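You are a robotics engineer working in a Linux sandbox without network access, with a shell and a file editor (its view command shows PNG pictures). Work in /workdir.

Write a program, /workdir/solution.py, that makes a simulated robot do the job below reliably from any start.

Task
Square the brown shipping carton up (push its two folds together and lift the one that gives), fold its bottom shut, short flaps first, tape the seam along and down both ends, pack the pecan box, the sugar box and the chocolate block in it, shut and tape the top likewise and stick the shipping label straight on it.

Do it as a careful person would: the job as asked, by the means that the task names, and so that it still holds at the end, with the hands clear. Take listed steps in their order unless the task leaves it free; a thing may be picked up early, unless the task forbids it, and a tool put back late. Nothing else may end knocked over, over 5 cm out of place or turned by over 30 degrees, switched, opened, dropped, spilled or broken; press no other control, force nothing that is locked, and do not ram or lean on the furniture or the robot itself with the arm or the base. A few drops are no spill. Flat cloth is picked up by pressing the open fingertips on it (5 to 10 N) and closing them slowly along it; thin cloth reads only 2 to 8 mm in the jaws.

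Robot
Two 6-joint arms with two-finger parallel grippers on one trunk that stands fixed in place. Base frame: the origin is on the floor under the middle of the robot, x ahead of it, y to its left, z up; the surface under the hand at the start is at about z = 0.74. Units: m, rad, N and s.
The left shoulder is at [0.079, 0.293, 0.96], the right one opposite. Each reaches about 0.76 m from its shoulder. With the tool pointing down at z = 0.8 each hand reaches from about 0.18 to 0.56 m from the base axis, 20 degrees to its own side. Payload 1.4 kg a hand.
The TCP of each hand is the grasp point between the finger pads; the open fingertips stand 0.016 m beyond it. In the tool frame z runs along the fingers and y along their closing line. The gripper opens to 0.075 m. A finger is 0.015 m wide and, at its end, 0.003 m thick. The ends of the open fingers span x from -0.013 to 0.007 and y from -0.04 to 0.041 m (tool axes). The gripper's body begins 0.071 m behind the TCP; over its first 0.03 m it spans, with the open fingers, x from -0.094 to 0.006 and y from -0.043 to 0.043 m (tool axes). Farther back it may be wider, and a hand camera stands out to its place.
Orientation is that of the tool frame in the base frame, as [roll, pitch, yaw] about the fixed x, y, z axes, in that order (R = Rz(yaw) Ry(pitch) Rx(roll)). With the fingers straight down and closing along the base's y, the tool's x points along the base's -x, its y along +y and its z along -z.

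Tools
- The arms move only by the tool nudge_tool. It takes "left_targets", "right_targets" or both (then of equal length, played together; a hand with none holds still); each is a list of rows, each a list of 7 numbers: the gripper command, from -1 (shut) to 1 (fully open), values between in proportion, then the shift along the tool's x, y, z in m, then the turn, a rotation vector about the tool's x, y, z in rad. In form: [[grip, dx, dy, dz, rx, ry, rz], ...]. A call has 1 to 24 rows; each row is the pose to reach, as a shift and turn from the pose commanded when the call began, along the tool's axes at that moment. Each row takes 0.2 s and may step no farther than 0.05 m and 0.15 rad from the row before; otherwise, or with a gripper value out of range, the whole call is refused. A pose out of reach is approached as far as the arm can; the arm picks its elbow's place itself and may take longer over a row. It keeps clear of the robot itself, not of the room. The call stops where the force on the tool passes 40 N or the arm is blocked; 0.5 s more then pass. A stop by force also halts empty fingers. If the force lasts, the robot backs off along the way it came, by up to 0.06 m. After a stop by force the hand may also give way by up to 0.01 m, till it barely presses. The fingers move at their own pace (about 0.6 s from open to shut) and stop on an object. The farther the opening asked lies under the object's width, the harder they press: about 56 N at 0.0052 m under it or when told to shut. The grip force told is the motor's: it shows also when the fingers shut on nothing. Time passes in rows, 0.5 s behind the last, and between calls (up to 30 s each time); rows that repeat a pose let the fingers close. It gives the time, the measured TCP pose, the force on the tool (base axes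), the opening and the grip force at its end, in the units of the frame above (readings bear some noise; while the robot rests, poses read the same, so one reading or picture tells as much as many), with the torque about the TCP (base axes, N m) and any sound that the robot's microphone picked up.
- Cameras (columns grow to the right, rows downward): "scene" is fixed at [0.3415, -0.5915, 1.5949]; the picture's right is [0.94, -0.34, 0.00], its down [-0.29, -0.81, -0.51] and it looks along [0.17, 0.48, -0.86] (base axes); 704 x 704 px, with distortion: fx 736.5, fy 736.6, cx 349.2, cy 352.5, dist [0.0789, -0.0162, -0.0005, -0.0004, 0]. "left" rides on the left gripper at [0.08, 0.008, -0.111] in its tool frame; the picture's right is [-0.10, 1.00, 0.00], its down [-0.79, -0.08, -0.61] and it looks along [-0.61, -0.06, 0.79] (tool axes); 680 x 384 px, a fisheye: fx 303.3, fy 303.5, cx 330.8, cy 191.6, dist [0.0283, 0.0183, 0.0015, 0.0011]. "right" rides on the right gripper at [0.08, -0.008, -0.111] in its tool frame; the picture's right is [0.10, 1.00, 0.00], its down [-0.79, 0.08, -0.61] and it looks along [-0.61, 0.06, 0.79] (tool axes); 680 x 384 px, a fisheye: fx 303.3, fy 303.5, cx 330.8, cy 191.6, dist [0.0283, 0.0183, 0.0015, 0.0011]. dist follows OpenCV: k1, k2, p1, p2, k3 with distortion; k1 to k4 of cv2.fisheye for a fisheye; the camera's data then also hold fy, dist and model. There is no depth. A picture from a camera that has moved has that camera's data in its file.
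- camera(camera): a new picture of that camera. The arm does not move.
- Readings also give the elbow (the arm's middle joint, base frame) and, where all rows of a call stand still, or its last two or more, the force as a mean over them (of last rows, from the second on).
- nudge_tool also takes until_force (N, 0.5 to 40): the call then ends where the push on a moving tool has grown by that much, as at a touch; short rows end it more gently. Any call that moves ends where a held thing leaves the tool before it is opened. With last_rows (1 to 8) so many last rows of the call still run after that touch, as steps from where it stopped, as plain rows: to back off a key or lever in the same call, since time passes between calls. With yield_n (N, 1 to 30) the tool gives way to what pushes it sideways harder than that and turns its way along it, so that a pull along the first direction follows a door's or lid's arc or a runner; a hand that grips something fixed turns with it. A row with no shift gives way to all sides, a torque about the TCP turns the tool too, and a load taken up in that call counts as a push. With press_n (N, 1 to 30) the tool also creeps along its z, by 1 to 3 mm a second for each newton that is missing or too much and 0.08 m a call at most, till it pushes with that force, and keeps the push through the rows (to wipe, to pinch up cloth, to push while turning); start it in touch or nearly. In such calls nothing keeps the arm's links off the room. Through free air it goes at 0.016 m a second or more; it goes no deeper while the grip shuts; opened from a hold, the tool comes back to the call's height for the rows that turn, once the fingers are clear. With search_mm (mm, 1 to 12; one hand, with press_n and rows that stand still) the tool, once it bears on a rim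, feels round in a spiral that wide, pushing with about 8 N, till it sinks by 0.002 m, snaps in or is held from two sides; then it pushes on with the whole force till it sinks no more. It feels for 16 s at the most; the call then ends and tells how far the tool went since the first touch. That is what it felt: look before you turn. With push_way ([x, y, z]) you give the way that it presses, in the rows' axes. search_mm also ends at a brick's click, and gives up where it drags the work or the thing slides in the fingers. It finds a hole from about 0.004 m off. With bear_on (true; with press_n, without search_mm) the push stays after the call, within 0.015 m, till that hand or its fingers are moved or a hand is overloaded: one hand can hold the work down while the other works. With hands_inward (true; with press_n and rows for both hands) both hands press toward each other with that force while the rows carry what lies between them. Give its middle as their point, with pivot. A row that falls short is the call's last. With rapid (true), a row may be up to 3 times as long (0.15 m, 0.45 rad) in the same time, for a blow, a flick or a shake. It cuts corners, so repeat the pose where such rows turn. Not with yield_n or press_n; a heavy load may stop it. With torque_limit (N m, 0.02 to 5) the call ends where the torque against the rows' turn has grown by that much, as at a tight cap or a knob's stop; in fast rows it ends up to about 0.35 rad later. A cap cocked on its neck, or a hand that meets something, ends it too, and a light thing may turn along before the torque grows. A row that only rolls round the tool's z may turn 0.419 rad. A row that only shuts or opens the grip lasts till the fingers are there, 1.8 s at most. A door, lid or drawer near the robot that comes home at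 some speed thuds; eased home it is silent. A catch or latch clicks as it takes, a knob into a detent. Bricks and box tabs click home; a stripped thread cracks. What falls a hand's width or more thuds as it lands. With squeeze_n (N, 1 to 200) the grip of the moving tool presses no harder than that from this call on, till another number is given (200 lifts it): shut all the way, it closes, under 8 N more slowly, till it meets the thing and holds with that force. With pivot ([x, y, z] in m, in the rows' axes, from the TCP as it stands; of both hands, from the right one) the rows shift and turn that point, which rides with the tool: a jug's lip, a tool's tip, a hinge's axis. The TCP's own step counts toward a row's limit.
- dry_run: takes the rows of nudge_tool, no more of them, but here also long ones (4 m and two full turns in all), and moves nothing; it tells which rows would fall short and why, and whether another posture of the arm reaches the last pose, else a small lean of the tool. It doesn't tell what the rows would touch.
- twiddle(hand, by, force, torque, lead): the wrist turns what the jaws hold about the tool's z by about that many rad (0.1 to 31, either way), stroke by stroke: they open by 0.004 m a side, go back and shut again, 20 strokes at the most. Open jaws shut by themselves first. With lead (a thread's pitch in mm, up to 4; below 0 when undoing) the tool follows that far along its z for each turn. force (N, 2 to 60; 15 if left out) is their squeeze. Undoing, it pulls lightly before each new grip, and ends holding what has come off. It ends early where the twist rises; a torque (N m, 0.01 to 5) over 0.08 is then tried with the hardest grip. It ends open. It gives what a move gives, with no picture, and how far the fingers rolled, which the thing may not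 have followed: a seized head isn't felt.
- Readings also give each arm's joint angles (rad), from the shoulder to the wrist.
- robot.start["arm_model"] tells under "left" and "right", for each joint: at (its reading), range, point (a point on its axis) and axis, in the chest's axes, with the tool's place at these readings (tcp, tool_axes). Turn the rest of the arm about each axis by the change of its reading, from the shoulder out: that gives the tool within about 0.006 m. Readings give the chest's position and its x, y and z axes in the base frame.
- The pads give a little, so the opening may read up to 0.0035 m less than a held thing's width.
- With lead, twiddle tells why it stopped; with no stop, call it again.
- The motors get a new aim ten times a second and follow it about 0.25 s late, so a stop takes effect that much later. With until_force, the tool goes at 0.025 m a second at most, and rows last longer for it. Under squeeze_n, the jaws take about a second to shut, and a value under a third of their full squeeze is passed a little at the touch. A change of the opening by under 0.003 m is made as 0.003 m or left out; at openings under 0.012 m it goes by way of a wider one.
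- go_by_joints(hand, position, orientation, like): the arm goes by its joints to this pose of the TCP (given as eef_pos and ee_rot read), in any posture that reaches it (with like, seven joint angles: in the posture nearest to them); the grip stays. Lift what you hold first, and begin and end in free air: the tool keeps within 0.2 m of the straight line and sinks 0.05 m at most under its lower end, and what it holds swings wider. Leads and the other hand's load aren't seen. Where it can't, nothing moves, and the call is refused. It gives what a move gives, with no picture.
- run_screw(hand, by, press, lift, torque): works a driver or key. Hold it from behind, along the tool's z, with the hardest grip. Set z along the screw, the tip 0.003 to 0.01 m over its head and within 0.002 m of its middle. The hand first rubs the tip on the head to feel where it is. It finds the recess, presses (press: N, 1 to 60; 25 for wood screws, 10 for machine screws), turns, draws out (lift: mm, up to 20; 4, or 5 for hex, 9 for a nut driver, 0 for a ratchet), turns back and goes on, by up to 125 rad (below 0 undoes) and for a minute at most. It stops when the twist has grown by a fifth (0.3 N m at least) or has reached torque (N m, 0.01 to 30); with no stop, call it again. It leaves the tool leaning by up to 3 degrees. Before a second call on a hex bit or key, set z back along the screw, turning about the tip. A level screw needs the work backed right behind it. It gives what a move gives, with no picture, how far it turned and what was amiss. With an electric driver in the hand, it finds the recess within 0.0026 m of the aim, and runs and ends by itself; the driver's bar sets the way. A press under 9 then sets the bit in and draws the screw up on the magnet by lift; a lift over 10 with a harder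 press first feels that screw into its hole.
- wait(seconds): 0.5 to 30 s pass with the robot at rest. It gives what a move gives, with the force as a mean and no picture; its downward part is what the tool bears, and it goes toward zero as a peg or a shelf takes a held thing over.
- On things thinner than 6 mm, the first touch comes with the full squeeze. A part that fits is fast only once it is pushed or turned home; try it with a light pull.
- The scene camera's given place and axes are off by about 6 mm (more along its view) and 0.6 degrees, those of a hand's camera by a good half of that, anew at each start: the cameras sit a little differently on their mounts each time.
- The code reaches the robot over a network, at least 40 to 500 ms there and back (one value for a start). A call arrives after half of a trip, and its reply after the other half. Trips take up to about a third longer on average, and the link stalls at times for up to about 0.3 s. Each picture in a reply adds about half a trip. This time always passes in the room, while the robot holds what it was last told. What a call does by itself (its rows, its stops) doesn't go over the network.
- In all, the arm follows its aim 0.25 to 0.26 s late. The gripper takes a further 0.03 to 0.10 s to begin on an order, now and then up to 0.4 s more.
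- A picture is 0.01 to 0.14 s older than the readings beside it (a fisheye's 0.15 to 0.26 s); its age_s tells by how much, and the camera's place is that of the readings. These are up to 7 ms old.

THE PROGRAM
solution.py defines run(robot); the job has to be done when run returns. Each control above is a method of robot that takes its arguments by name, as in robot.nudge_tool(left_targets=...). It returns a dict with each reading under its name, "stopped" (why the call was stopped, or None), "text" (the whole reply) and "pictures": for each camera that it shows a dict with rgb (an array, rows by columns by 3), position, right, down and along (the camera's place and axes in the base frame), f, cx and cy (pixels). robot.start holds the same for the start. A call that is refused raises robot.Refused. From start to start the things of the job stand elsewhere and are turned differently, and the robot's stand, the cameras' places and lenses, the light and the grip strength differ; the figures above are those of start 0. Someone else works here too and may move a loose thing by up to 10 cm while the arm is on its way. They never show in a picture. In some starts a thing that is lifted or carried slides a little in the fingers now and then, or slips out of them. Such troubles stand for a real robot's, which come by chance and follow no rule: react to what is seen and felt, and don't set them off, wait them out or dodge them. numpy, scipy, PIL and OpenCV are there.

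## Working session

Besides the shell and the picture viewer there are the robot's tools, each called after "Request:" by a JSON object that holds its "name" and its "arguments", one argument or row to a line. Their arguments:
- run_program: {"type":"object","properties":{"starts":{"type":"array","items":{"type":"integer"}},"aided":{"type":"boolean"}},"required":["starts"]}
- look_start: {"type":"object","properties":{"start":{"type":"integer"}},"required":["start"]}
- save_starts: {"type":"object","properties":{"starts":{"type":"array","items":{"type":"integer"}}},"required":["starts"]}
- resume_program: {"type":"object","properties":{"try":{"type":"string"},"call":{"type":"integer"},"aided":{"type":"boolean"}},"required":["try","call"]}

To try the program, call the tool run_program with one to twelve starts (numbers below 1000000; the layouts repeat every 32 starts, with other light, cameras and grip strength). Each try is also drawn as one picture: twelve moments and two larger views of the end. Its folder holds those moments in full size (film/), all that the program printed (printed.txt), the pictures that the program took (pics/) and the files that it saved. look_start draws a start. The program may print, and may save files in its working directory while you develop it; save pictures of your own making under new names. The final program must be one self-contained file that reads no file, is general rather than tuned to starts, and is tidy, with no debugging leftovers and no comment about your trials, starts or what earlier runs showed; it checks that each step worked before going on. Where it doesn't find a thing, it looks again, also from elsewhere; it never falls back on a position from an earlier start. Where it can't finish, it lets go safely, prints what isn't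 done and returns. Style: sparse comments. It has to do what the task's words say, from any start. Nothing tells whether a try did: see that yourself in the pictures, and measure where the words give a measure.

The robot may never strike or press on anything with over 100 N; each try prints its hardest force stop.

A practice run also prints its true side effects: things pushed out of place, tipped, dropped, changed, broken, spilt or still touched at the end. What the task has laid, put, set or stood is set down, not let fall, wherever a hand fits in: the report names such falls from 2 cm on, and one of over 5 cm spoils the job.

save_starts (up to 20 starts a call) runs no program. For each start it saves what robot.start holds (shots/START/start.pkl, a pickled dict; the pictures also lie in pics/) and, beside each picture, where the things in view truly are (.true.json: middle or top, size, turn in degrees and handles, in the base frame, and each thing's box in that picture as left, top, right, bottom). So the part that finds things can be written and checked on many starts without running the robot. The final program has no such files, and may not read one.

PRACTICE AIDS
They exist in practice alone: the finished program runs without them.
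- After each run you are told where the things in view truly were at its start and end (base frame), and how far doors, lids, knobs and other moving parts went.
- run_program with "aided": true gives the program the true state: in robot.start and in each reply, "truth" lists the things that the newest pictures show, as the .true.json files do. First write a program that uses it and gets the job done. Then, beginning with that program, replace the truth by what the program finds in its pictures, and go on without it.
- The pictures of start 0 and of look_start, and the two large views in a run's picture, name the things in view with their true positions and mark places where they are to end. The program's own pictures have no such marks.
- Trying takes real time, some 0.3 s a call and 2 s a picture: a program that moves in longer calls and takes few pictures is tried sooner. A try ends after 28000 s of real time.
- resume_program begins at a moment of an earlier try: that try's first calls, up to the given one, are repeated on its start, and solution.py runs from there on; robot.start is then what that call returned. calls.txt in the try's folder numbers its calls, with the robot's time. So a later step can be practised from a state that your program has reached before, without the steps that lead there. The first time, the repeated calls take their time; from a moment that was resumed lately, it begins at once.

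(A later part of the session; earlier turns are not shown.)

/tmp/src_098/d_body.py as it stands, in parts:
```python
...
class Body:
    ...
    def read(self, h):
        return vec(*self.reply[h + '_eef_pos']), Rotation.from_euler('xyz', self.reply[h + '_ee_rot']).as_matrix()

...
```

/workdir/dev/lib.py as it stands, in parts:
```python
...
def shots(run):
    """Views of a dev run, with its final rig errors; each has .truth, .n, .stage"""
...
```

```bash
cd /workdir; cat src/f_fold.py
```

```text
# ---------------------------------------------------------------- folding

FLAT_PLACE, TUCK_PLACE, SEAM_PLACE, ROLL_PLACE = vec(0.42, 0.02, 0), vec(0.41, -0.04, 10), vec(0.45, 0, 65), vec(0.47, 0, 76)
RING = np.array([vec(0.14 * cos(a), 0.14 * sin(a), z) for a in range(0, 360, 10) for z in (TABLE + 0.01, FEEDER_TOP)])
PAD, ASTRIDE, PRISING, SLIDING = vec(0.007, 0, 0.016), 0.045, 0.016, 47
ALONG_FOLDS = 0, -0.03, 0.03
LONG_FLAP = {'left': 'far', 'right': 'near'}
SQUEEZE = (17, 15), (22, 18), (30, 18), (38, 16), (45, 14), (48, 13), (55, 13), (65, 11.5), (75, 10), (85, 9), (95, 8.5)


def between(a, b, n):
    return np.linspace(a, b, n)


def near(place, reach, step, turns=(0,)):
    """Places round this one."""
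    ticks = np.arange(-reach, reach + 1e-6, step)
    return [place + shift for shift in itertools.product(ticks, ticks, turns)]


def shifted(place, left, ahead=0.0):
    return place + Rz(place[2]) @ vec(ahead, left, 0)


def fingertip(h, place, point, tilt, force=(0, 0, 0), pitch=20, at=TIP):
    """A fingertip at a point given about the flat carton's middle."""
    G = Rz(place[2])
    return touch(h, vec(*place[:2], TABLE) + G @ point, G @ Rx(-SIDE[h] * tilt) @ Ry(-pitch) @ DOWN, G @ force, at)


def pressing(h, start, place, down, ahead=np.zeros(3), up=0.0):
    """A fingertip on this hand's half of the flat carton, at a spot that was well clear of the trunk at the start."""
    out = np.clip(0.32 - start[0] + SIDE[h] * 0.11 * sin(start[2]), 0.01, 0.08)
    return fingertip(h, place, vec(out, SIDE[h] * 0.11, 0.011 + up), 10, Rz(-place[2]) @ ahead - down * Z)


def folds(angle):
    """The left fold and the right one, once the walls have opened by this angle."""
    left = vec(0, 0.19, CARD)
    return left, left + vec(0, -LENGTH - WIDTH * cos(angle), WIDTH * sin(angle))


def slid(place, angle, share=1.0):
    """The carton slides to the right as it opens, so that it needs no more room than it did flat."""
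    return shifted(place, -share * WIDTH * (1 - cos(np.clip(angle, SLIDING, 90)) / cos(SLIDING)))


def prop(place, angle, force, up):
    """The edge of the left fingertips in the crease of their fold. At first they stand on the table as a stop."""
    A, C = folds(angle)
    push = force * unit(C - A)
    height, load = (-0.003, vec(0, min(0, 4 + push[1]), -8 * (up == 0))) if angle < SLIDING else (0.004, push * (0, 1, 0.7))
    return fingertip('left', place, A + (height + up) * Z, np.interp(angle, [55, 105], [25, 57]), load, 14, PAD - 0.003 * Y)


def prise(h, place, angle, force=0.0, down=0.0, off=0.0, up=0.0):
    """One right fingertip in the crease of its fold; it gets its height from the other, which rests on the table."""
    A, C = folds(angle)
    return prop(place, angle, force, up) if h == 'left' else fingertip(
        h, place, C + vec(0, -off, up - 0.002), 25, force * unit(A - C) - down * Z, 12, PAD + (0.003 + PRISING / 2) * Y)


def squeeze(h, place, angle, force=0.0, off=0.0, up=0.0):
    """Once the walls have parted, the shut right fingers lie against their fold."""
    A, C = folds(angle)
    return prop(place, angle, force, up) if h == 'left' else fingertip(
        h, place, C + vec(0, -0.004 * ramp(angle, 20, 90) - off, up - 0.012), np.interp(angle, [20, 90], [7, -15]), force * unit(A - C))


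def overbend(place, angle, force, up=0.0):
    slant = np.interp(angle, [105, 135], [22, 5])
    return fingertip('right', place, folds(angle)[1] + vec(0, -0.006, up - 0.006), -20, force * vec(0, sin(slant), -cos(slant)))


def pinch(k, name, angle, along, lean, roll):
    """The jaws across a flap; lean turns the fingers in the flap's plane."""
    hinge, d, n = k.flap(name, angle)
    side = k.v if name in SIDE else k.u
    z = side * sin(lean) - d * cos(lean)
    return hinge + 0.057 * d + along * side, frame(z, cross(roll * n, z))


def poke(k, h, angle, force=0.0, facing=0.0, off=0.0, r=0.056):
    """Shut fingers on this hand's short flap, r from its hinge; they push square to a flap at the angle facing."""
    hinge, d, n = k.flap(h, angle)
    R = k.R @ Ry(-15) @ Rx(-SIDE[h] * np.interp(angle, [30, 100], [35, 22])) @ DOWN
    return touch(h, hinge + r * d + (0.004 + off) * n - 0.02 * k.v, R, -force * k.flap(h, facing)[2])


def tuck(k, h, angle, force=0.0, off=0.0):
    """Likewise, but turned to reach down into the carton."""
    hinge, d, n = k.flap(h, angle)
    s, Q, lean = SIDE[h], k.R @ Ry(-8), np.interp(angle, [50, 135], [38, 25])
    z = Q @ vec(0, -s * sin(lean), -cos(lean))
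    return touch(h, hinge + 0.043 * d + (0.002 + off) * n + 0.01 * k.v, frame(z, cross(s * Q @ X, z)), -force * n, PAD)


def shove(k, h, angle, force=0.0, facing=90.0, off=0.0, ahead=np.zeros(3), r=None, u=0.065, tilt=None):
    """Shut fingers on this hand's long flap, with the seam running toward the robot."""
    hinge, d, n = k.flap(LONG_FLAP[h], angle)
    R = k.R @ Rz(-90) @ Rx(-SIDE[h] * (tilt or np.interp(angle, [30, 90], [45, 30]))) @ Ry(-20) @ DOWN
    point = hinge + (r or np.interp(angle, [0, 70], [0.054, 0.06])) * d + (0.004 + off) * n + u * k.u
    return touch(h, point, R, ahead - force * k.flap(LONG_FLAP[h], facing)[2])


def on_flap(k, name, tip):
    """The angle to which a fingertip at this point has taken a flap, and how far it is from the hinge."""
    hinge, up, out = k.flap(name, 0)
    inward, high = (hinge - tip) @ out, (tip - hinge) @ up
    return deg(np.arctan2(inward, high)), np.hypot(inward, high)


def astride(k, force=0.0, off=0.0, up=0.0):
    """The left fingers on both sides of their long flap: one backs it, the other holds the near short flap down."""
    point = k.at(WIDTH / 2 + CARD + off, 0.075 + 1.6 * max(0, up - 0.015), up - 0.008)
    return touch('left', point, k.R @ Rz(-90) @ Rx(-5) @ Ry(-53) @ DOWN, -force * k.v - 2 * (up == 0) * Z, TIP + ASTRIDE / 2 * Y)


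def span(k, v, u, force, z=0.002):
    """The left hand's fingertips on the shut flaps; its jaws open across the seam."""
    return touch('left', k.at(v, u, z), k.R @ Rz(-90) @ Ry(-35) @ DOWN, -force * Z, PAD)


def clasp(h, place, angle, clear=0.0, force=0.0, off=0.0):
    """Level fingers on a long wall: the left tip is a pivot, and the open right jaws roll the carton about it."""
    k = carton(place, Rx(angle), SHUT, OPEN)
    slant, lean = (14, 31) if h == 'left' else (angle + 48, np.interp(angle, [0, 30, 90], [11, 7, 4]))
    n, T = SIDE[h] * k.v, Rz(place[2] - 90) @ Ry(slant)
    z = T[:, 0] * sin(lean) - n * cos(lean)
    point = k.c + clear * Z + (WIDTH / 2 + CARD + 0.002 + off) * n + 0.035 * k.u + 0.01 * k.R[:, 2]
    return touch(h, point, Rz(np.clip(place[2], 74, 84) - place[2]) @ frame(z, cross(-T[:, 2], z)), 0.5 * (clear > 0) * Z - force * n)


class Folder(Looker):
    """Handles the carton."""

    def both(self, pose, *steps, **options):
        """Moves both hands through pose(hand, *step)."""
        self.move({h: [pose(h, *step) for step in steps] for h in SIDE}, **options)

    def gap(self, P, place, *but):
        """How far points about a place stay from the things on the table."""
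        return distance(self.boxes('table', *but), P @ Rz(place[2]).T + vec(*place[:2], 0)).min()

    def carton_spot(self, place):
        """The place nearest to this one with room for the carton to turn."""
        return choose(near(place, 0.06, 0.01), lambda p: norm((p - place) * (1.5, 1, 0)) / 8,
                      lambda p: [self.gap(RING, p, 'carton', 'flat carton')], 0.015)

    def room_at_folds(self, place):
        for pose, *steps in ((prise, (2, 0, 0, 0.03, 0.001)), (prise, (2, 0, 0, 0.03, 0.05), (10, 26)), (squeeze, (12, 0, 0.01), (60, 12), (95, 9))):
            for h in SIDE:
                yield self.ease(h, [pose(h, slid(place, step[0]), *step) for step in steps], ('table', 'flat carton', 'carton'), 0)

    def flat_spot(self, now):
        """Where to square the carton: near the usual place, with room for it and for both hands."""
        P = lattice(KINDS['flat carton'].solid, 0.02)

        def cost(option):
            place, along = option
            return 0.04 * norm((place - FLAT_PLACE) * (1.5, 1, 0.004)) + 0.05 * abs(along) - 0.001 * (place is now)

        def worth(option):
            place, along = option
            yield place[0] - 0.388
            yield 0.007 + self.gap(P, place, 'flat carton')
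            yield from self.room_at_folds(shifted(place, 0.014, along))
            yield from (0.012 + self.gap(P, p, 'flat carton') for p in between(place, now, 5)[1:4])
            yield from (self.ease(h, [pressing(h, now, place, 8, -3 * X)], ('table', 'flat carton'), 0) for h in SIDE)

        return choose(itertools.product([now, *near(FLAT_PLACE, 0.14, 0.02, (0, -10, 10, -20, 20))], ALONG_FOLDS), cost, worth, 0.012)[0]

    def drag_flat(self):
        """Slides the flat carton under two fingertips to where it can be squared."""
        place = self.find('flat carton', SIDE)
        goal = self.flat_spot(place)
        for _ in range(4):
            self.say('flat', place, '->', goal, choose.most)  # DEV
            if norm((goal - place) * (1, 1, 0.002)) < 0.015:
                break
            for h in SIDE:
                self.travel(h, pressing(h, place, place, 0, up=0.05), 0)
            if self.still_there('flat carton', 'scene', *SIDE):
                way = {h: pressing(h, place, goal, 0)[0] - pressing(h, place, place, 0)[0] for h in SIDE}
                self.both(pressing, (place, place, 0), (place, place, 8))
                self.move({h: [pressing(h, place, p, 8, 3.5 * unit(way[h])) for p in between(place, goal, 5)] for h in SIDE}, step=0.012)
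                self.move({h: [self.pose(h), back(self.pose(h), 0.05)] for h in SIDE})
            place = self.find('flat carton', SIDE)
        return place

    def push_folds(self, pose, *steps, step=0.012):
        """Takes both hands through (place, angle, force) steps; gives how much farther apart they are than the folds would be."""
        self.both(pose, *steps, step=step, at_once=True)
        spare = norm(self.tip('left') - self.tip('right')) - norm(np.subtract(*folds(steps[-1][1])))
        self.peek('push %s spare %d lag %s' % (steps[-1][1:], spare * 1e3, [round(norm(self.sent[h][0] - self.read(h)[0]) * 1e3) for h in SIDE]))  # DEV
        if spare < -0.04 and steps[-1][1] < SLIDING:
            raise Trouble('a fingertip has slid off its fold')
        return spare

    def part_walls(self, place):
        """Pushes the flat carton's folds together and lifts the right one."""
        self.approach(*((h, prise(h, place, 2, 0, 0, 0.03, 0.05), opening) for h, opening in (('left', 0), ('right', PRISING))))
        self.both(prise, (place, 2, 0, 0, 0.03, 0.018))
        self.both(prise, (place, 2, 0, 5, 0.03), step=0.005)
        down = (2, 3, 1.2)[self.attempt % 3]
        self.both(prise, (place, 2, 0, down, 0.03), step=0.003)
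        self.both(prise, (place, 2, 2, down), (place, 2, 8, 3), step=0.003)
        shut = self.push_folds(prise, (place, 7, 14), (place, 7, 17))
        spare = self.push_folds(prise, *((place, *step) for step in ((8, 22), (9, 27), (12, 27), (22, 22), (33, 18))), step=0.009)
        self.both(prise, (place, 20, 12), (place, 12, 5), (place, 12, 0, 0, 0.02))
        if spare > shut + 0.008:
            raise Trouble('the folds do not give')
        self.jaws('right', 0)

    def bend_over(self, place):
        """Holds the walls well past upright, so that they spring back to square."""
        tip = (self.tip('right') - vec(*place[:2], TABLE)) @ Rz(place[2])
        angle = 180 - deg(np.arcsin(np.clip((tip[2] + 0.008) / WIDTH, 0.8, 0.96)))
        place = shifted(place, tip[1] + 0.006 - folds(angle)[1][1])
        self.go('right', overbend(place, angle, 8))
        self.withdraw('left', 0.1, aside=0.055 * Rz(place[2]) @ Y)
        self.go('right', *(overbend(place, a, 10) for a in between(angle, 139, 4)[1:]))
        self.wait(15)
        self.peek('over %d' % angle)  # DEV
        self.go('right', *(overbend(place, *step) for step in ((110, 5), (90, 0, 0.005), (75, 0, 0.04))))

    def square(self):
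        angle = 90 + self.carton.skew if self.carton else 0
        flat, angle = angle < 8.5, max(angle, 12)
        if flat:
            if self.carton:
                self.note('flat carton', self.carton.place)
                del self.world['carton']
            self.carton = None
            place = self.drag_flat()
            del self.world['flat carton']
            self.expect(carton(place, LYING, OPEN, OPEN)._replace(skew=-88.0).put(place))
        place, share = shifted(self.carton.place, 0.014 + WIDTH / 2 * (cos(90 + self.carton.skew) - 1)), np.interp(angle, [15, 35], [1, 0])
        outcomes = [self.carton._replace(skew=float(a - 90)).put(shifted(slid(place, a + 30, share), WIDTH / 2 * (1 - cos(a)))) for a in (90, 65, 40, 10)]
        place = shifted(place, 0, choose(ALONG_FOLDS, lambda a: 0.05 * abs(a), lambda a: self.room_at_folds(shifted(place, 0, a)), 0.012))
        self.say('at folds', place, choose.most)  # DEV
        with self.handling(*outcomes, skew=12):
            if flat:
                self.part_walls(place)
            else:
                self.approach(*((h, squeeze(h, place, angle, 0, 0.03, 0.06), 0) for h in SIDE))
                self.both(squeeze, (place, angle, 0, 0.03, 0.018), (place, angle, 0, 0.03), step=0.008)
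            self.both(squeeze, (place, angle, 0, 0.012), (place, angle, 3), step=0.008)
            self.peek('seated')  # DEV
            for low, high in ((0, SLIDING), (SLIDING, 80), (80, 100)):
                steps = [(slid(place, a, share), a, min(force, 3 + 2.5 * (a - angle))) for a, force in SQUEEZE if max(low, angle) < a < high]
                if steps and self.push_folds(squeeze, *steps, step=0.009) > 0.035:
                    raise Trouble('the folds do not give')
            self.bend_over(place)
        if not -2.5 < self.carton.skew < 8:
            raise Trouble('the carton is not square')

    def lug(self, h, poses):
        """Pinches a flap at the first pose, and takes the carton through the others."""
        self.approach((h, back(poses[0], 0.055), 0.05))
        self.go(h, poses[0])
        self.jaws(h, 0, squeeze_n=200)
        if not 0.001 < self.width(h) < 0.008:
            raise Trouble('no flap came between the fingers')
        self.go(h, *poses[1:])
        self.peek('lugged')  # DEV
        self.withdraw(h, 0.06, 0.05)

    def best_grasp(self, options):
        """Of (handicap, hand, poses) the hand and the poses that suit the arm best."""
        def whole(poses):
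            return [back(poses[0], 0.055), *poses, back(poses[-1], 0.035)]

        return choose(options, lambda o: 0.01 * (o[0] - min(0.35, margin(o[1], whole(o[2])))),
                      lambda o: [self.ease(o[1], whole(o[2]), ('carton', 'table'), 0.03)], 0.005)[1:]

    def swivel(self, place):
        """Drags the standing carton by a long flap to a place, unless it is there."""
        for _ in range(4):
            k = self.carton
            if norm((k.place - place) * (1, 1, 0.003)) < 0.025:
                return
            way = [k.put(p) for p in between(k.place, place, 5)]
            with self.handling(way[-1], k):
                self.lug(*self.best_grasp(
                    (0.005 * abs(flex) + abs(along) + 0.001 * abs(lean), h, [pinch(s, name, flex, along, lean, roll) for s in way])
                    for h, name, along, lean, flex, roll in itertools.product(
                        SIDE, ('near', 'far'), (-0.05, 0, 0.05), (-40, -20, 0, 20, 40), (0, -12), (1, -1))))

    def stand_up(self):
        """Lifts the lying carton by its uppermost bottom flap, and sets it down on its top flaps."""
        k = self.carton._replace(skew=0.0)
        goal = self.carton_spot(TUCK_PLACE)

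        def way(s, lean, swing, dip, flex):
            places = [k.place + (goal - k.place) * vec(t, t, 0) + ramp(t, 0.3, 1) * (s * swing - k.place[2]) * Z for t in between(0, 1, 8)]
            steps = [(k.put(p, Ry(84 * t - 84), 0.018), -7) for p, t in zip(places, between(0, 1, 8))]
            steps += [(k.put(places[-1], STANDING, -0.002), 0), (k.put(goal, STANDING), flex)]
            first = pinch(k, 'far', 0, 0, -s * lean, s)[0], pinch(k, 'far', -dip, 0, -s * lean, s)[1]
            return [first, *(pinch(c, 'far', angle, 0, -s * lean, s) for c, angle in steps)]

        options = [(0.002 * abs(lean - 35) + 0.002 * abs(s * swing - goal[2]) + 0.004 * (dip + flex), h, way(s, lean, swing, dip, flex))
                   for (h, s), lean, swing, dip, flex in itertools.product(SIDE.items(), (30, 40, 50), (10, 20, 30), (15, 25), (0, 8))]
        with self.handling(k.put(goal, STANDING), k, skew=6):
            self.lug(*self.best_grasp(options))
        if self.carton.R[2, 2] < 0.5:
            raise Trouble('the carton still lies on its side')

    def press_flap(self, h, name, pose, counter):
        """Pushes a flap down with the force that it asks for, while the other hand holds against that; gives the carton as it has slid."""
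        k, other, out = self.carton, OTHER[h], self.carton.flap(name, 0)[2]
        angle, force = 4, 2
        self.move({h: [pose(k, h, 0), pose(k, h, angle, force, 0)], other: [counter(0), counter(force)]}, step=0.01)
        start = self.tip(other)
        for _ in range(18):
            now = k._replace(c=k.c + ((self.tip(other) - start) @ out) * out)
            reached, r = on_flap(now, name, self.tip(h))
            self.say('shoved %d %d' % (angle, reached), 'r', r, 'slid', (now.c - k.c) @ out, '%.1f' % force, quiet=True)  # DEV
            if not 0.022 < r < 0.085 or reached > 110:
                raise Trouble('the fingertip has slid off the flap')
            if angle == 90 and reached > 72:
                self.move({h: [pose(now, h, 90, min(force + 4, 13), 90)], other: [counter(0)]}, step=0.01)
                return now
            force = np.clip(force + 0.2 * (angle - 4 - reached), 0, 14)
            angle, facing = min(90, reached + 19), reached + 11 + np.clip((r - 0.056) / 0.002, -8, 8)
            self.move({h: [pose(now, h, angle, force, facing)], other: [counter((force + 1) * cos(facing))]}, step=0.01)
        raise Trouble('a flap does not go down')

    def note_flaps(self, before, tips):
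        """The short flaps spring back by some 45 degrees from where the fingertips have taken them."""
        k, angles = self.carton, dict(zip(SIDE, before.upper))
        for h, tip in tips.items():
            reached, r = on_flap(k, h, tip)
            angles[h] = np.clip(reached - 45 if r > 0.022 else 0, angles[h], 90)
        self.say('flaps', np.round(list(angles.values())))  # DEV
        self.expect(k._replace(upper=(*angles.values(), *k.upper[2:])))

    def poke_flaps(self):
        k, tips = self.carton, {}
        with self.handling(k._replace(upper=(50, 50, 0, 0), skew=0.0), k, flaps=(15, 15, 3, 3)):
            self.approach(*((h, poke(k, h, 0, off=0.03), 0) for h in SIDE))
            self.both(partial(poke, k), (5, 1), (10, 2.5), (20, 4), (35, 4.5, 12), (65, 4.5, 45), (95, 4, 85), step=0.012)
            self.wait(3)
            self.peek('poked')  # DEV
            tips = {h: self.tip(h) for h in SIDE}
            self.both(partial(poke, k), (70,), (45, 0, 0, 0.01), (20, 0, 0, 0.04))
        self.note_flaps(k, tips)

    def poke_flap(self, h):
        """Folds the one short flap that still stands, with the other hand behind the opposite wall."""
        k, other, tips = self.carton, OTHER[h], {}
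        with self.handling(k._replace(upper=tuple(50 if name == h else angle for name, angle in zip(FLAPS, k.upper))), k, flaps=(15, 15, 3, 3)):
            self.approach((h, poke(k, h, 0, off=0.03), 0), (other, poke(k, other, 0, off=0.03, r=-0.012), 0))
            now = self.press_flap(h, h, poke, partial(poke, k, other, 0, r=-0.012))
            self.wait(3)
            tips = {h: self.tip(h)}
            self.move({h: [poke(now, h, 70), poke(now, h, 35, off=0.03)], other: [poke(now, other, 0, off=0.04, r=0.01)]})
        self.note_flaps(k, tips)

    def tuck_flaps(self):
        k, angles, tips = self.carton, dict.fromkeys(SIDE, 138), {}
        with self.handling(k._replace(upper=TUCKED), k, flaps=(10, 10, 3, 3)):
            self.approach(*((h, tuck(k, h, 45, off=0.035), 0) for h in SIDE))
            self.both(partial(tuck, k), (50,), (90, 4), (115, 5), (138, 6), step=0.012)
            for _ in range(3):
                angles = {h: min(165, angles[h] + 0.8 * (147 - max(110, on_flap(k, h, self.tip(h, PAD))[0]))) for h in SIDE}
                self.move({h: [tuck(k, h, angles[h], 6)] for h in SIDE}, step=0.008)
            self.wait(15)
            self.peek('tucked %d %d' % tuple(angles.values()))  # DEV
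            tips = {h: self.tip(h, PAD) for h in SIDE}
            self.both(partial(tuck, k), (110,), (80,), (50, 0, 0.03))
        self.note_flaps(k, tips)

    def fold_short(self):
        """Folds both short flaps in, so far that they stay level once they have sprung back."""
        self.swivel(self.carton_spot(TUCK_PLACE))
        if max(self.carton.upper[:2]) < 30:
            self.poke_flaps()
        for h, angle in zip(SIDE, self.carton.upper):
            if angle < 30:
                self.poke_flap(h)
        if min(self.carton.upper[:2]) > 30:
            self.tuck_flaps()
        if min(self.carton.upper[:2]) < 70:
            raise Trouble('a short flap has not stayed down')

    def fold_long(self):
        """Folds the long flaps down one by one, each against the other hand, and lets them spring half open."""
        k = self.carton
        with self.handling(*(k._replace(upper=(90, 90, *angles)) for angles in ((55, 55), (55, 0), (0, 0), (0, 55))), flaps=(1, 1, 10, 10)):
            self.approach(('left', astride(k, off=0.02, up=0.05), ASTRIDE))
            self.go('left', astride(k, off=0.02, up=0.025), astride(k, off=0.01))
            self.travel('right', shove(k, 'right', 0, off=0.03), 0)
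            k = self.press_flap('right', 'near', shove, partial(astride, k))
            self.expect(k._replace(upper=(90, 90, 55, k.upper[3])))
            self.go('left', astride(k, off=0.02), astride(k, off=0.02, up=0.05))
            self.travel('left', shove(k, 'left', 0, off=0.03), 0)
            k = self.press_flap('left', 'far', shove, lambda force: shove(k, 'right', 90, 10 + 0.8 * force, ahead=0.7 * force * k.v))
            self.wait(12)
            self.both(partial(shove, k), (70,), (45, 0, 0, 0.015))
        if min(self.carton.upper[2:]) < 40:
            raise Trouble('a long flap is not folded')

    def roll_on_end(self):
        """Lifts the carton between both hands, and rolls it forward by a quarter turn."""
        k, force = self.carton, 7
        goal = self.carton_spot(ROLL_PLACE)
        with self.handling(carton(goal - vec(0.02, 0, 0), ON_END, OPEN, SHUT), k.put(goal)):
            self.approach(*((h, clasp(h, k.place, 0, off=0.03), opening) for h, opening in (('left', 0), ('right', 0.068))))
            self.both(clasp, (k.place, 0), (k.place, 0, 0, force), (goal, 0, 0.008, force), step=0.01, turn=0.06)
            self.both(clasp, *((goal, angle, 0.012, force) for angle in between(7.5, 90, 12)), step=0.012, turn=0.07)
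            self.peek('rolled')  # DEV
            self.both(clasp, (goal, 90, -0.004, force), (goal, 90, -0.002), (goal, 90, 0, 0, 0.03), step=0.008)

    def roll_upright(self):
        """Lifts the carton by its uppermost top flap, so that it swings upright."""
        k = self.carton
        goal = self.carton_spot(TUCK_PLACE)

        def way(lean):
            steps = [(k.put(k.place + (goal - k.place) * vec(t, t, ramp(t, 0.3, 1)), Rx(90 * t - 90), 0.015), 18 * t) for t in between(0, 1, 7)]
            steps += [(k.put(goal, STANDING), 8), (k.put(goal, STANDING, -0.001), 0)]
            return [pinch(k, 'right', 0, 0, lean, -1),
                    *(loaded('right', *pinch(s, 'right', a, 0, lean, -1), (s.c, 1.2 * Z)) for s, a in steps)]

        with self.handling(k.put(goal, STANDING), k):
            self.lug(*self.best_grasp([(0.004 * abs(lean - 22), 'right', way(lean)) for lean in (12, 22, 32)]))

    def turn_over(self):
        if self.carton.lower == OPEN:
            self.roll_on_end()
        if self.carton.lower == SHUT and self.carton.R[2, 2] < 0.5:
            self.roll_upright()
        if self.carton.lower == OPEN or self.carton.R[2, 2] < 0.5:
            raise Trouble('the carton is not upright')
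```

```bash
cd /workdir; cat src/x_job.py src/e_look.py; ls runs/098_start24 runs/098_start24/film; cat dev/pic.py
```

```text
# ---------------------------------------------------------------- the job

class Job(Labeller):

    def survey(self):
        self.calibrate()
        self.home = self.places['tape gun']
        self.nearest = min(self.places[name][0] for name in GOODS)

    def steps(self):
        return [('find the things', self.survey),
                ('square the carton up', self.square),
                ('stand it bottom up', self.stand_up),
                ("fold the bottom's short flaps", self.fold_short),
                ('shut and tape the bottom', self.seal),
                ('turn the carton over', self.turn_over),
                *((f'pack the {name}', partial(self.pack, name)) for name in GOODS),
                ("fold the top's short flaps", self.fold_short),
                ('shut and tape the top', self.seal),
                ('stick the label on', self.label),
                ('put the tape gun back', lambda: self.bring_gun(self.home))]

    def work(self):
        steps = self.steps()
        for i, (name, step) in enumerate(steps):
            if self.skip(i): continue  # DEV
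            for self.attempt in range(8):
                try:
                    if self.look_again:
                        self.look_again()
                    step()
                    break
                except Trouble as trouble:
                    print(f'{name}: {trouble}')
                    self.failed(name, trouble)  # DEV
                    self.let_go()
            else:
                print('Not done:', '; '.join(name for name, _ in steps[i:]))
                return


def run(robot):
    return develop(robot)  # DEV
    Job(robot).work()
# ---------------------------------------------------------------- looking

EYE = vec(0.08, 0, -0.111)
WHERE = {'flat carton': ((0.45, 0, 0), (0.2, 0.22, 60)), 'leaflet': ((0.72, 0, 0), (0.2, 0.3, 35)),
         'label': ((0.57, 0.3, 0), (0.22, 0.25, 60)), 'tape gun': ((0.5, -0.3, 0), (0.25, 0.32, 180)),
         'pecan box': ((0.43, 0.2, 0), (0.27, 0.38, 100)), 'chocolate block': ((0.43, 0.2, 0), (0.27, 0.38, 100)),
         'sugar box': ((0.43, -0.2, 0), (0.27, 0.38, 100))}
SIDES = (65, 35), (25, 45), (95, 30), (0, 60)
ROUND_TRIP = (70, 35, 0.5, 0), (70, 35, 0.42, -50), (20, 50, 0.34, -50), (20, 50, 0.34, 0), (45, 35, 0.42, 50), (70, 50, 0.34, 50)


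def around(h, target, bearing, rise, far, spin=0):
    """The pose in which the hand's camera has the target in the free half of its picture."""
    d = Rz(-SIDE[h] * bearing) @ Ry(rise) @ X
    R = frame(d, -Z) @ Rz(SIDE[h] * spin) @ Ry(25.6)
    return target - far * d - R @ EYE, R


class Looker(Body):
    """Finds the things with the cameras."""

    def __init__(self, robot):
        super().__init__(robot)
        self.places, self.carton, self.views, self.look_again = {}, None, [], None

    def shoot(self, name):
        picture = self.robot.camera(camera=name)['pictures'][name]
        return View(name, picture, {h: self.read(h) for h in SIDE}, {h: hand_balls(self.width(h)) for h in SIDE}, self.rig)

    def vantage(self, h, target, far, side):
        """A pose within reach that shows the target, as nearly as may be from this (bearing, rise)."""
        want = vec(*side, far * 300)
        options = itertools.product(range(-45, 121, 15), (20, 35, 45, 60, 75), far * vec(0.7, 0.85, 1, 1.2) * 300)
        room = self.room(h)
        for bearing, rise, reach in sorted(options, key=lambda option: norm((option - want) * (0.6, 1, 1))):
            pose = around(h, target, bearing, rise, reach / 300)
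            q, spare = ik(h, *pose)
            if spare > 0.15 and room(q) > 0.04:
                return pose
        raise Trouble(f'the {h} hand has no place to look from')

    def watch(self, target, hands=SIDE, far=0.45, attempt=0):
        for h in sorted(hands, key=lambda h: -SIDE[h] * self.pose(h)[0][1], reverse=True):
            self.travel(h, self.vantage(h, target, far, SIDES[attempt % 4]))
        self.views = [self.shoot(name) for name in ('scene', *hands)]
        return self.views

    def note(self, name, place):
        self.places[name], self.world[name] = place, stood(KINDS[name].solid, place)

    def match(self, name, views, guess):
        """The thing's place if the views show it near the guess."""
        fits = []
        for x, y in ((0, 0), (0, 0.012), (0, -0.012), (0.012, 0), (-0.012, 0)):
            fits.append(fit(views, on_table(KINDS[name].edges), guess + Rz(guess[2]) @ vec(x, y, 0), vec(0.02, 0.02, 12),
                            self.boxes(name, 'table', 'unknown'), (16, 10, 6, 4, 3), 0.008))
            if fits[-1][1] > 0.75 or fits[0][1] < 0.25:
                break
        place, share, length = max(fits, key=lambda found: found[1])
        self.log_match(name, guess, place, share, length)  # DEV
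        if share > {'leaflet': 0.4, 'tape gun': 0.5}.get(name, 0.55) and share * length > 0.1:
            self.note(name, place)
            return place
        return None

    def seek(self, name, views):
        if name in self.places and (place := self.match(name, views, self.places[name])) is not None:
            return place
        guess = search(views, KINDS[name].patches, *WHERE[name])
        return next((p for turn in (0, 30, -30) if (p := self.match(name, views, guess + turn * Z)) is not None), None)

    def still_there(self, name, *cameras):
        place = self.places[name]
        seen = self.match(name, [self.shoot(camera) for camera in cameras], place)
        return seen is not None and norm((seen - place) * (1, 1, 0.001)) < 0.02

    def find(self, name, hands, views=()):
        """Looks for a thing, from ever other places, and gives (x, y, yaw)."""
        for attempt in range(-bool(views), 4):
            if attempt >= 0:
                about = self.places[name] if name in self.places and attempt < 2 else WHERE[name][0]
                views = self.watch(vec(*about[:2], TABLE + 0.03), hands, 0.45 if len(hands) > 1 else 0.36, attempt)
            place = self.seek(name, views)
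            if place is not None:
                return place
        raise Trouble(f'the {name} is not to be seen')

    def calibrate(self):
        """Looks at the flat carton from many postures, and learns from that what the readings are off by."""
        self.world['unknown'] = [box([0.5, 0, TABLE], [0.5, 1.1, 0.16]), box([0.75, 0, 0.87], [0.2, 0.7, 0.27])]
        middle, kind = vec(0.44, 0, TABLE + 0.02), KINDS['flat carton']
        for h in SIDE:
            self.travel(h, around(h, middle, *ROUND_TRIP[0]), 0.075)
        for _ in range(3):
            views = [self.shoot(name) for name in ('scene', *SIDE)]
            for h, s in SIDE.items():
                low = [(vec(x, s * y, z), Rz(-s * yaw) @ Ry(-pitch) @ DOWN)
                       for x, y, z, yaw, pitch in ((0.42, 0.15, 0.88, 0, 20), (0.45, 0.05, 0.89, 75, 15), (0.38, 0.1, 0.9, 30, 45))]
                for pose in [around(h, middle, *view) for view in ROUND_TRIP[1:]] + low:
                    self.travel(h, pose)
                    views.append(self.shoot(h))
                self.travel(h, around(h, middle, *ROUND_TRIP[0]))
            guess = search(views[:3], kind.patches, *WHERE['flat carton'])
            place, share, _ = fit(views, on_table(kind.edges), guess, vec(0.05, 0.05, 10), reach=(40, 30, 20, 12, 6, 4, 3), rig=self.rig)
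            self.log_match('flat carton', guess, place, share, 0)  # DEV
            if share > 0.75:
                self.note('flat carton', place)
                for name in list(WHERE)[1:]:
                    self.find(name, ['left' if WHERE[name][0][1] > 0 else 'right'], views)
                del self.world['unknown']
                return
            self.rig.error[:] = 0
        raise Trouble('the flat carton is not to be seen')

    def expect(self, k):
        self.carton, self.world['carton'] = k, k.plates()

    def match_carton(self, views, k, skew=3.0, flaps=4.0):
        """The carton that the views show at or near k, and the share of its outline that they bear out."""
        def shaped(v):
            return k._replace(skew=v[3], upper=tuple(v[4:8])).put(v[:3])

        def shape(v):
            return {'warm': shaped(v)._replace(lower=tuple(v[8:])).plates()}

        def fitted(guess):
            doubt = np.r_[0.02, 0.02, 10, skew, np.broadcast_to(flaps, 4), [0.1 if angle else 4 for angle in k.lower]]
            values, share, length = fit(views, shape, np.r_[guess, k.skew, k.upper, k.lower], doubt, self.boxes('carton', 'table'), (20, 12, 8, 5, 3))
            self.log_carton(guess, shaped(values), share, length)  # DEV
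            return shaped(values), share * min(1, length / 0.3)

        fits = [fitted(k.place)]
        if fits[0][1] < 0.78:
            fits.append(fitted(search(views, {'card': k.put(vec(0, 0, 0)).plates()}, k.place, (0.13, 0.13, 35), 500)))
        return max(fits, key=lambda found: found[1])

    def see_carton(self, *expected, enough=0.78, **doubts):
        """Looks at the carton, which is in one of these states."""
        self.look_again = partial(self.see_carton, *expected, enough=1, **doubts)
        for attempt in range(3):
            views, fits = self.watch(self.carton.c, attempt=attempt), []
            for k in expected:
                fits.append(self.match_carton(views, k, **doubts))
                if fits[-1][1] > enough:
                    break
            k, share = max(fits, key=lambda found: found[1])
            if share > 0.55:
                self.look_again = None
                return self.expect(k)
        raise Trouble('the carton is not as expected')

    def approach(self, *stops):
        """Takes hands to the carton, each to (hand, pose, opening), and makes sure that it has not been moved meanwhile."""
        for stop in stops:
            self.travel(*stop)
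        seen, share = self.match_carton([self.shoot(name) for name in ('scene', *SIDE)], self.carton)
        if share < 0.4:
            raise Trouble('the carton is not where it was')
        if share > 0.6 and norm((seen.place - self.carton.place) * (1, 1, 0.002)) > 0.022:
            self.expect(seen)
            raise Trouble('the carton has been moved')

    @contextmanager
    def handling(self, *outcomes, **doubts):
        """Looks afterwards which of these states the carton is in, even if the handling failed."""
        try:
            yield
            self.expect(outcomes[0])
        except Trouble as trouble:
            print(trouble)
            self.failed('handling', trouble)  # DEV
            self.let_go()
            self.world['carton'] = self.world['carton'] + outcomes[0].plates()
            doubts['enough'] = 1
        self.see_carton(*outcomes, **doubts)

runs/098_start24:
calls.txt
ck_0.pkl
ck_1.pkl
ck_2.pkl
ck_3.pkl
ck_4.pkl
ck_4held.pkl
ck_4swivelled.pkl
ck_5.pkl
film
film.png
pics
printed.txt
shots.pkl
solution.py

runs/098_start24/film:
00_0s.png
01_78s.png
02_162s.png
03_246s.png
04_381s.png
05_466s.png
06_542s.png
07_594s.png
08_646s.png
09_672s.png
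10_698s.png
11_708s.png
"""pic.py run cols width call[l|r|s][@x0,y0,x1,y1] ... : montage of the pictures at or just before these calls"""
exec(open('/workdir/dev/lib.py').read())
S,_=shots(sys.argv[1]); ims=[]
if len(sys.argv)==2: print(' '.join('%d%s'%(s.n,s.name[0]) for s in S))
for a in sys.argv[4:]:
    a,*crop=a.split('@'); s=min((s for s in S if s.name[0]==a[-1]),key=lambda s:abs(s.n-int(a[:-1]))); im=np.array(Image.open(s.f).convert('RGB'))
    if crop: x0,y0,x1,y1=map(int,crop[0].split(',')); im=im[y0:y1,x0:x1].copy()
    w=int(sys.argv[3]); im=cv2.resize(im,(w,w*im.shape[0]//im.shape[1]),interpolation=cv2.INTER_CUBIC if w>im.shape[1] else cv2.INTER_AREA)
    cv2.putText(im,'%d%s'%(s.n,s.name[0]),(3,14),0,0.5,(255,255,0)); ims.append(im)
if ims: save(ims,int(sys.argv[2]))
```

```bash
cd /workdir; python3 dev/pic.py 098_start24 2 680 278s@150,100,650,550 305s@150,100,650,550 305l 305r; sed -n 283,292p runs/098_start24/calls.txt | cut -c1-250
```

```text
283 517.0 s camera
284 519.4 s nudge_tool
285 520.7 s nudge_tool
286 524.5 s nudge_tool
287 528.1 s nudge_tool
288 529.5 s nudge_tool
289 530.6 s nudge_tool
290 532.1 s nudge_tool
291 534.3 s nudge_tool
292 535.5 s nudge_tool
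```

View /tmp/a.png

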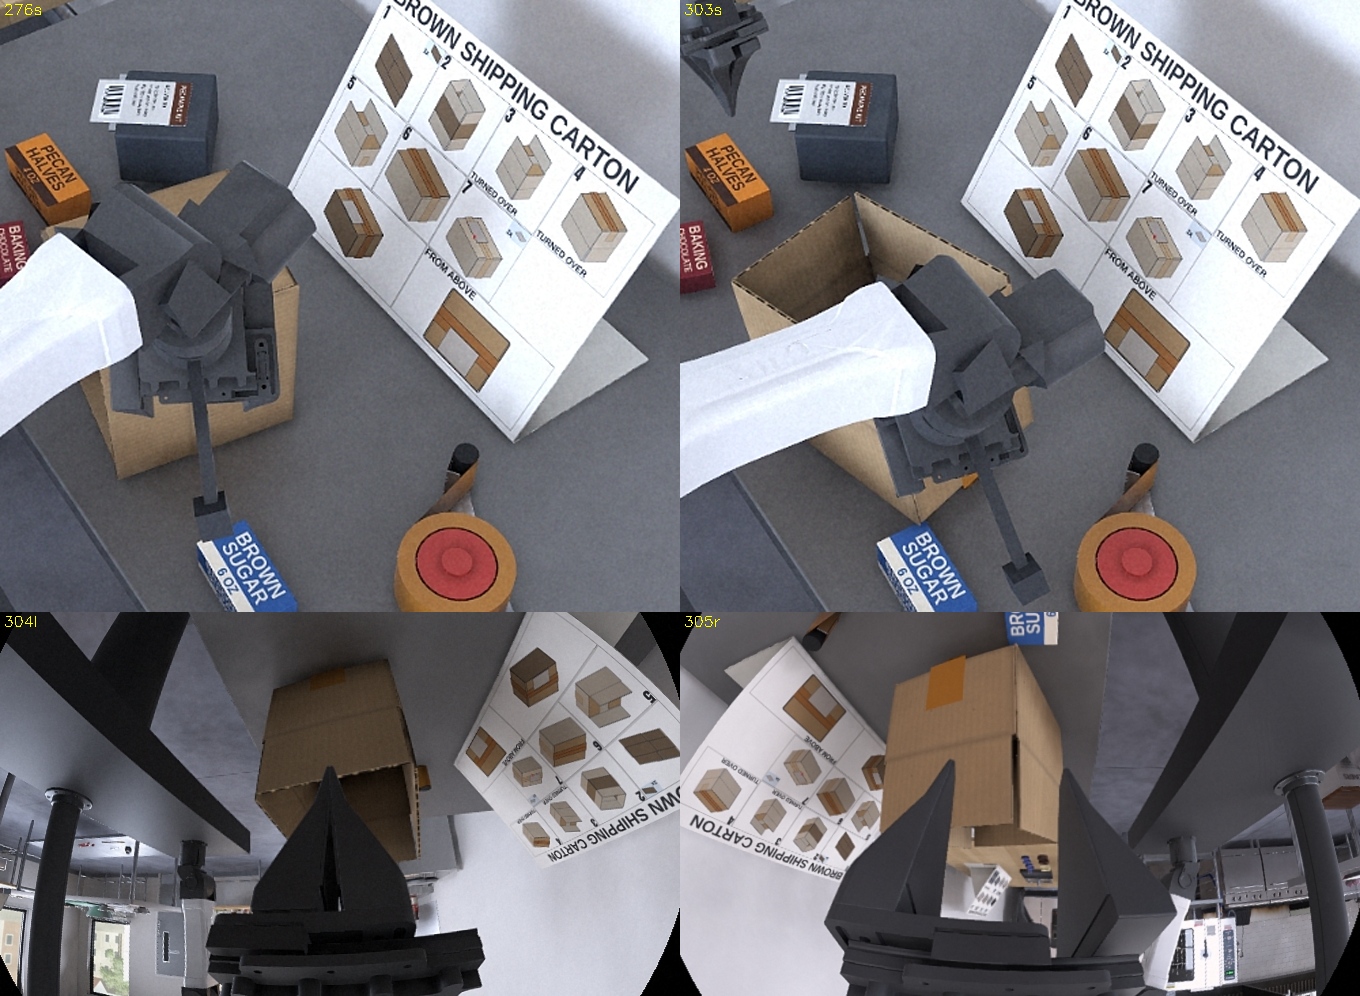

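```bash
cd /workdir; python3 dev/pic.py 098_start24 2 680 325s@150,200,550,600 347s@150,200,550,600 327r 349r; grep -n "sugar" runs/098_start24/printed.txt | head; python3 - <<'E'
exec(open('/workdir/dev/lib.py').read())
S,T=shots('098_start24')
for s in S:
    if s.n in (276,303,325,347):
        tr=getattr(s,'truth',None)
        print(s.n, tr and [(t['name'],t.get('middle') or t.get('top'),t.get('turn')) for t in tr] )
E
cat dev/lib.py | head -40
```

```text
8:#39 saw sugar b (350 -227 -95) e(-13 -3 -1) 0.89 3.2
import glob,pickle,json,time,sys
from PIL import Image
for f in sorted(glob.glob('/workdir/src/[a-x]_*.py')): exec(compile(open(f).read(),f,'exec'))
np.set_printoptions(precision=4, suppress=True, linewidth=200)
def rpy(r): return Rotation.from_euler('xyz', r).as_matrix()
def dataset(start,run='064'):
    data,st,T=pickle.load(open(f'/workdir/runs/{run}_start{start}/data.pkl','rb')); rig=Rig()
    return [View(c,p,{h:(vec(*r[h+'_eef_pos']),rpy(r[h+'_ee_rot'])) for h in SIDE},{h:hand_balls(r[h+'_width']) for h in SIDE},rig) for c,p,r in data],rig,T
def flat_true(T):
    w=T['c back wall']; yaw=heading(-vec(*w['axis'])); return vec(*(vec(*w['centre'])+Rz(yaw)@vec(0,0.08,0))[:2],yaw)
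def draw(view,parts,cover=(),reach=6,gamma=0.8,im=None):
    im=np.clip(255*(view.rgb/255)**gamma,0,255).astype(np.uint8).copy() if im is None else im
    for colour,boxes in parts.items():
        keep,uv,n=outline(view,boxes,edge_marks(boxes,0.008),cover)
        if not len(keep): continue
        m=find_edges(view,colour,uv,n,reach)
        for p,x in zip(uv,m): cv2.circle(im,tuple((p*4).round().astype(int).tolist()),5,(0,255,0) if abs(x)<2 else (255,0,255),-1,shift=2)
    return im
def save(ims,cols=1,w=None,path='/tmp/a.png'):
    if w: ims=[cv2.resize(i,(w,int(w*i.shape[0]/i.shape[1])),interpolation=cv2.INTER_AREA) for i in ims]
    rows=[ims[i:i+cols] for i in range(0,len(ims),cols)]; w=max(i.shape[1] for i in ims)
    W=np.zeros((sum(max(i.shape[0] for i in r) for r in rows),w*cols,3),np.uint8); y=0
    for r in rows:
        for k,i in enumerate(r): W[y:y+i.shape[0],k*w:k*w+i.shape[1]]=i if i.ndim==3 else i[...,None]
        y+=max(i.shape[0] for i in r)
    Image.fromarray(W).save(path)
def layout(s):
    T={}
    for c in ('scene','left','right'):
        for t in json.load(open(f'/workdir/shots/{s}/pics/000_{c}.true.json'))['things']: T[t['name'].replace('brown shipping carton','c')]=t
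    return T
def places(T):
    out={}
    for n,t in T.items():
        if n in GOODS: out[n]=vec(*t['centre'][:2],t['yaw'])
        if n=='red tape gun': out['tape gun']=vec(*t['centre'][:2],t['yaw'])
        if n=='shipping label': out['label']=vec(*t['centre'][:2],wrap(t['yaw']+90))
        if n=='c back wall': out['flat carton']=flat_true(T)
    return out
KEEP=FalseTraceback (most recent call last):
  File "<stdin>", line 6, in <module>
TypeError: string indices must be integers, not 'str'
```

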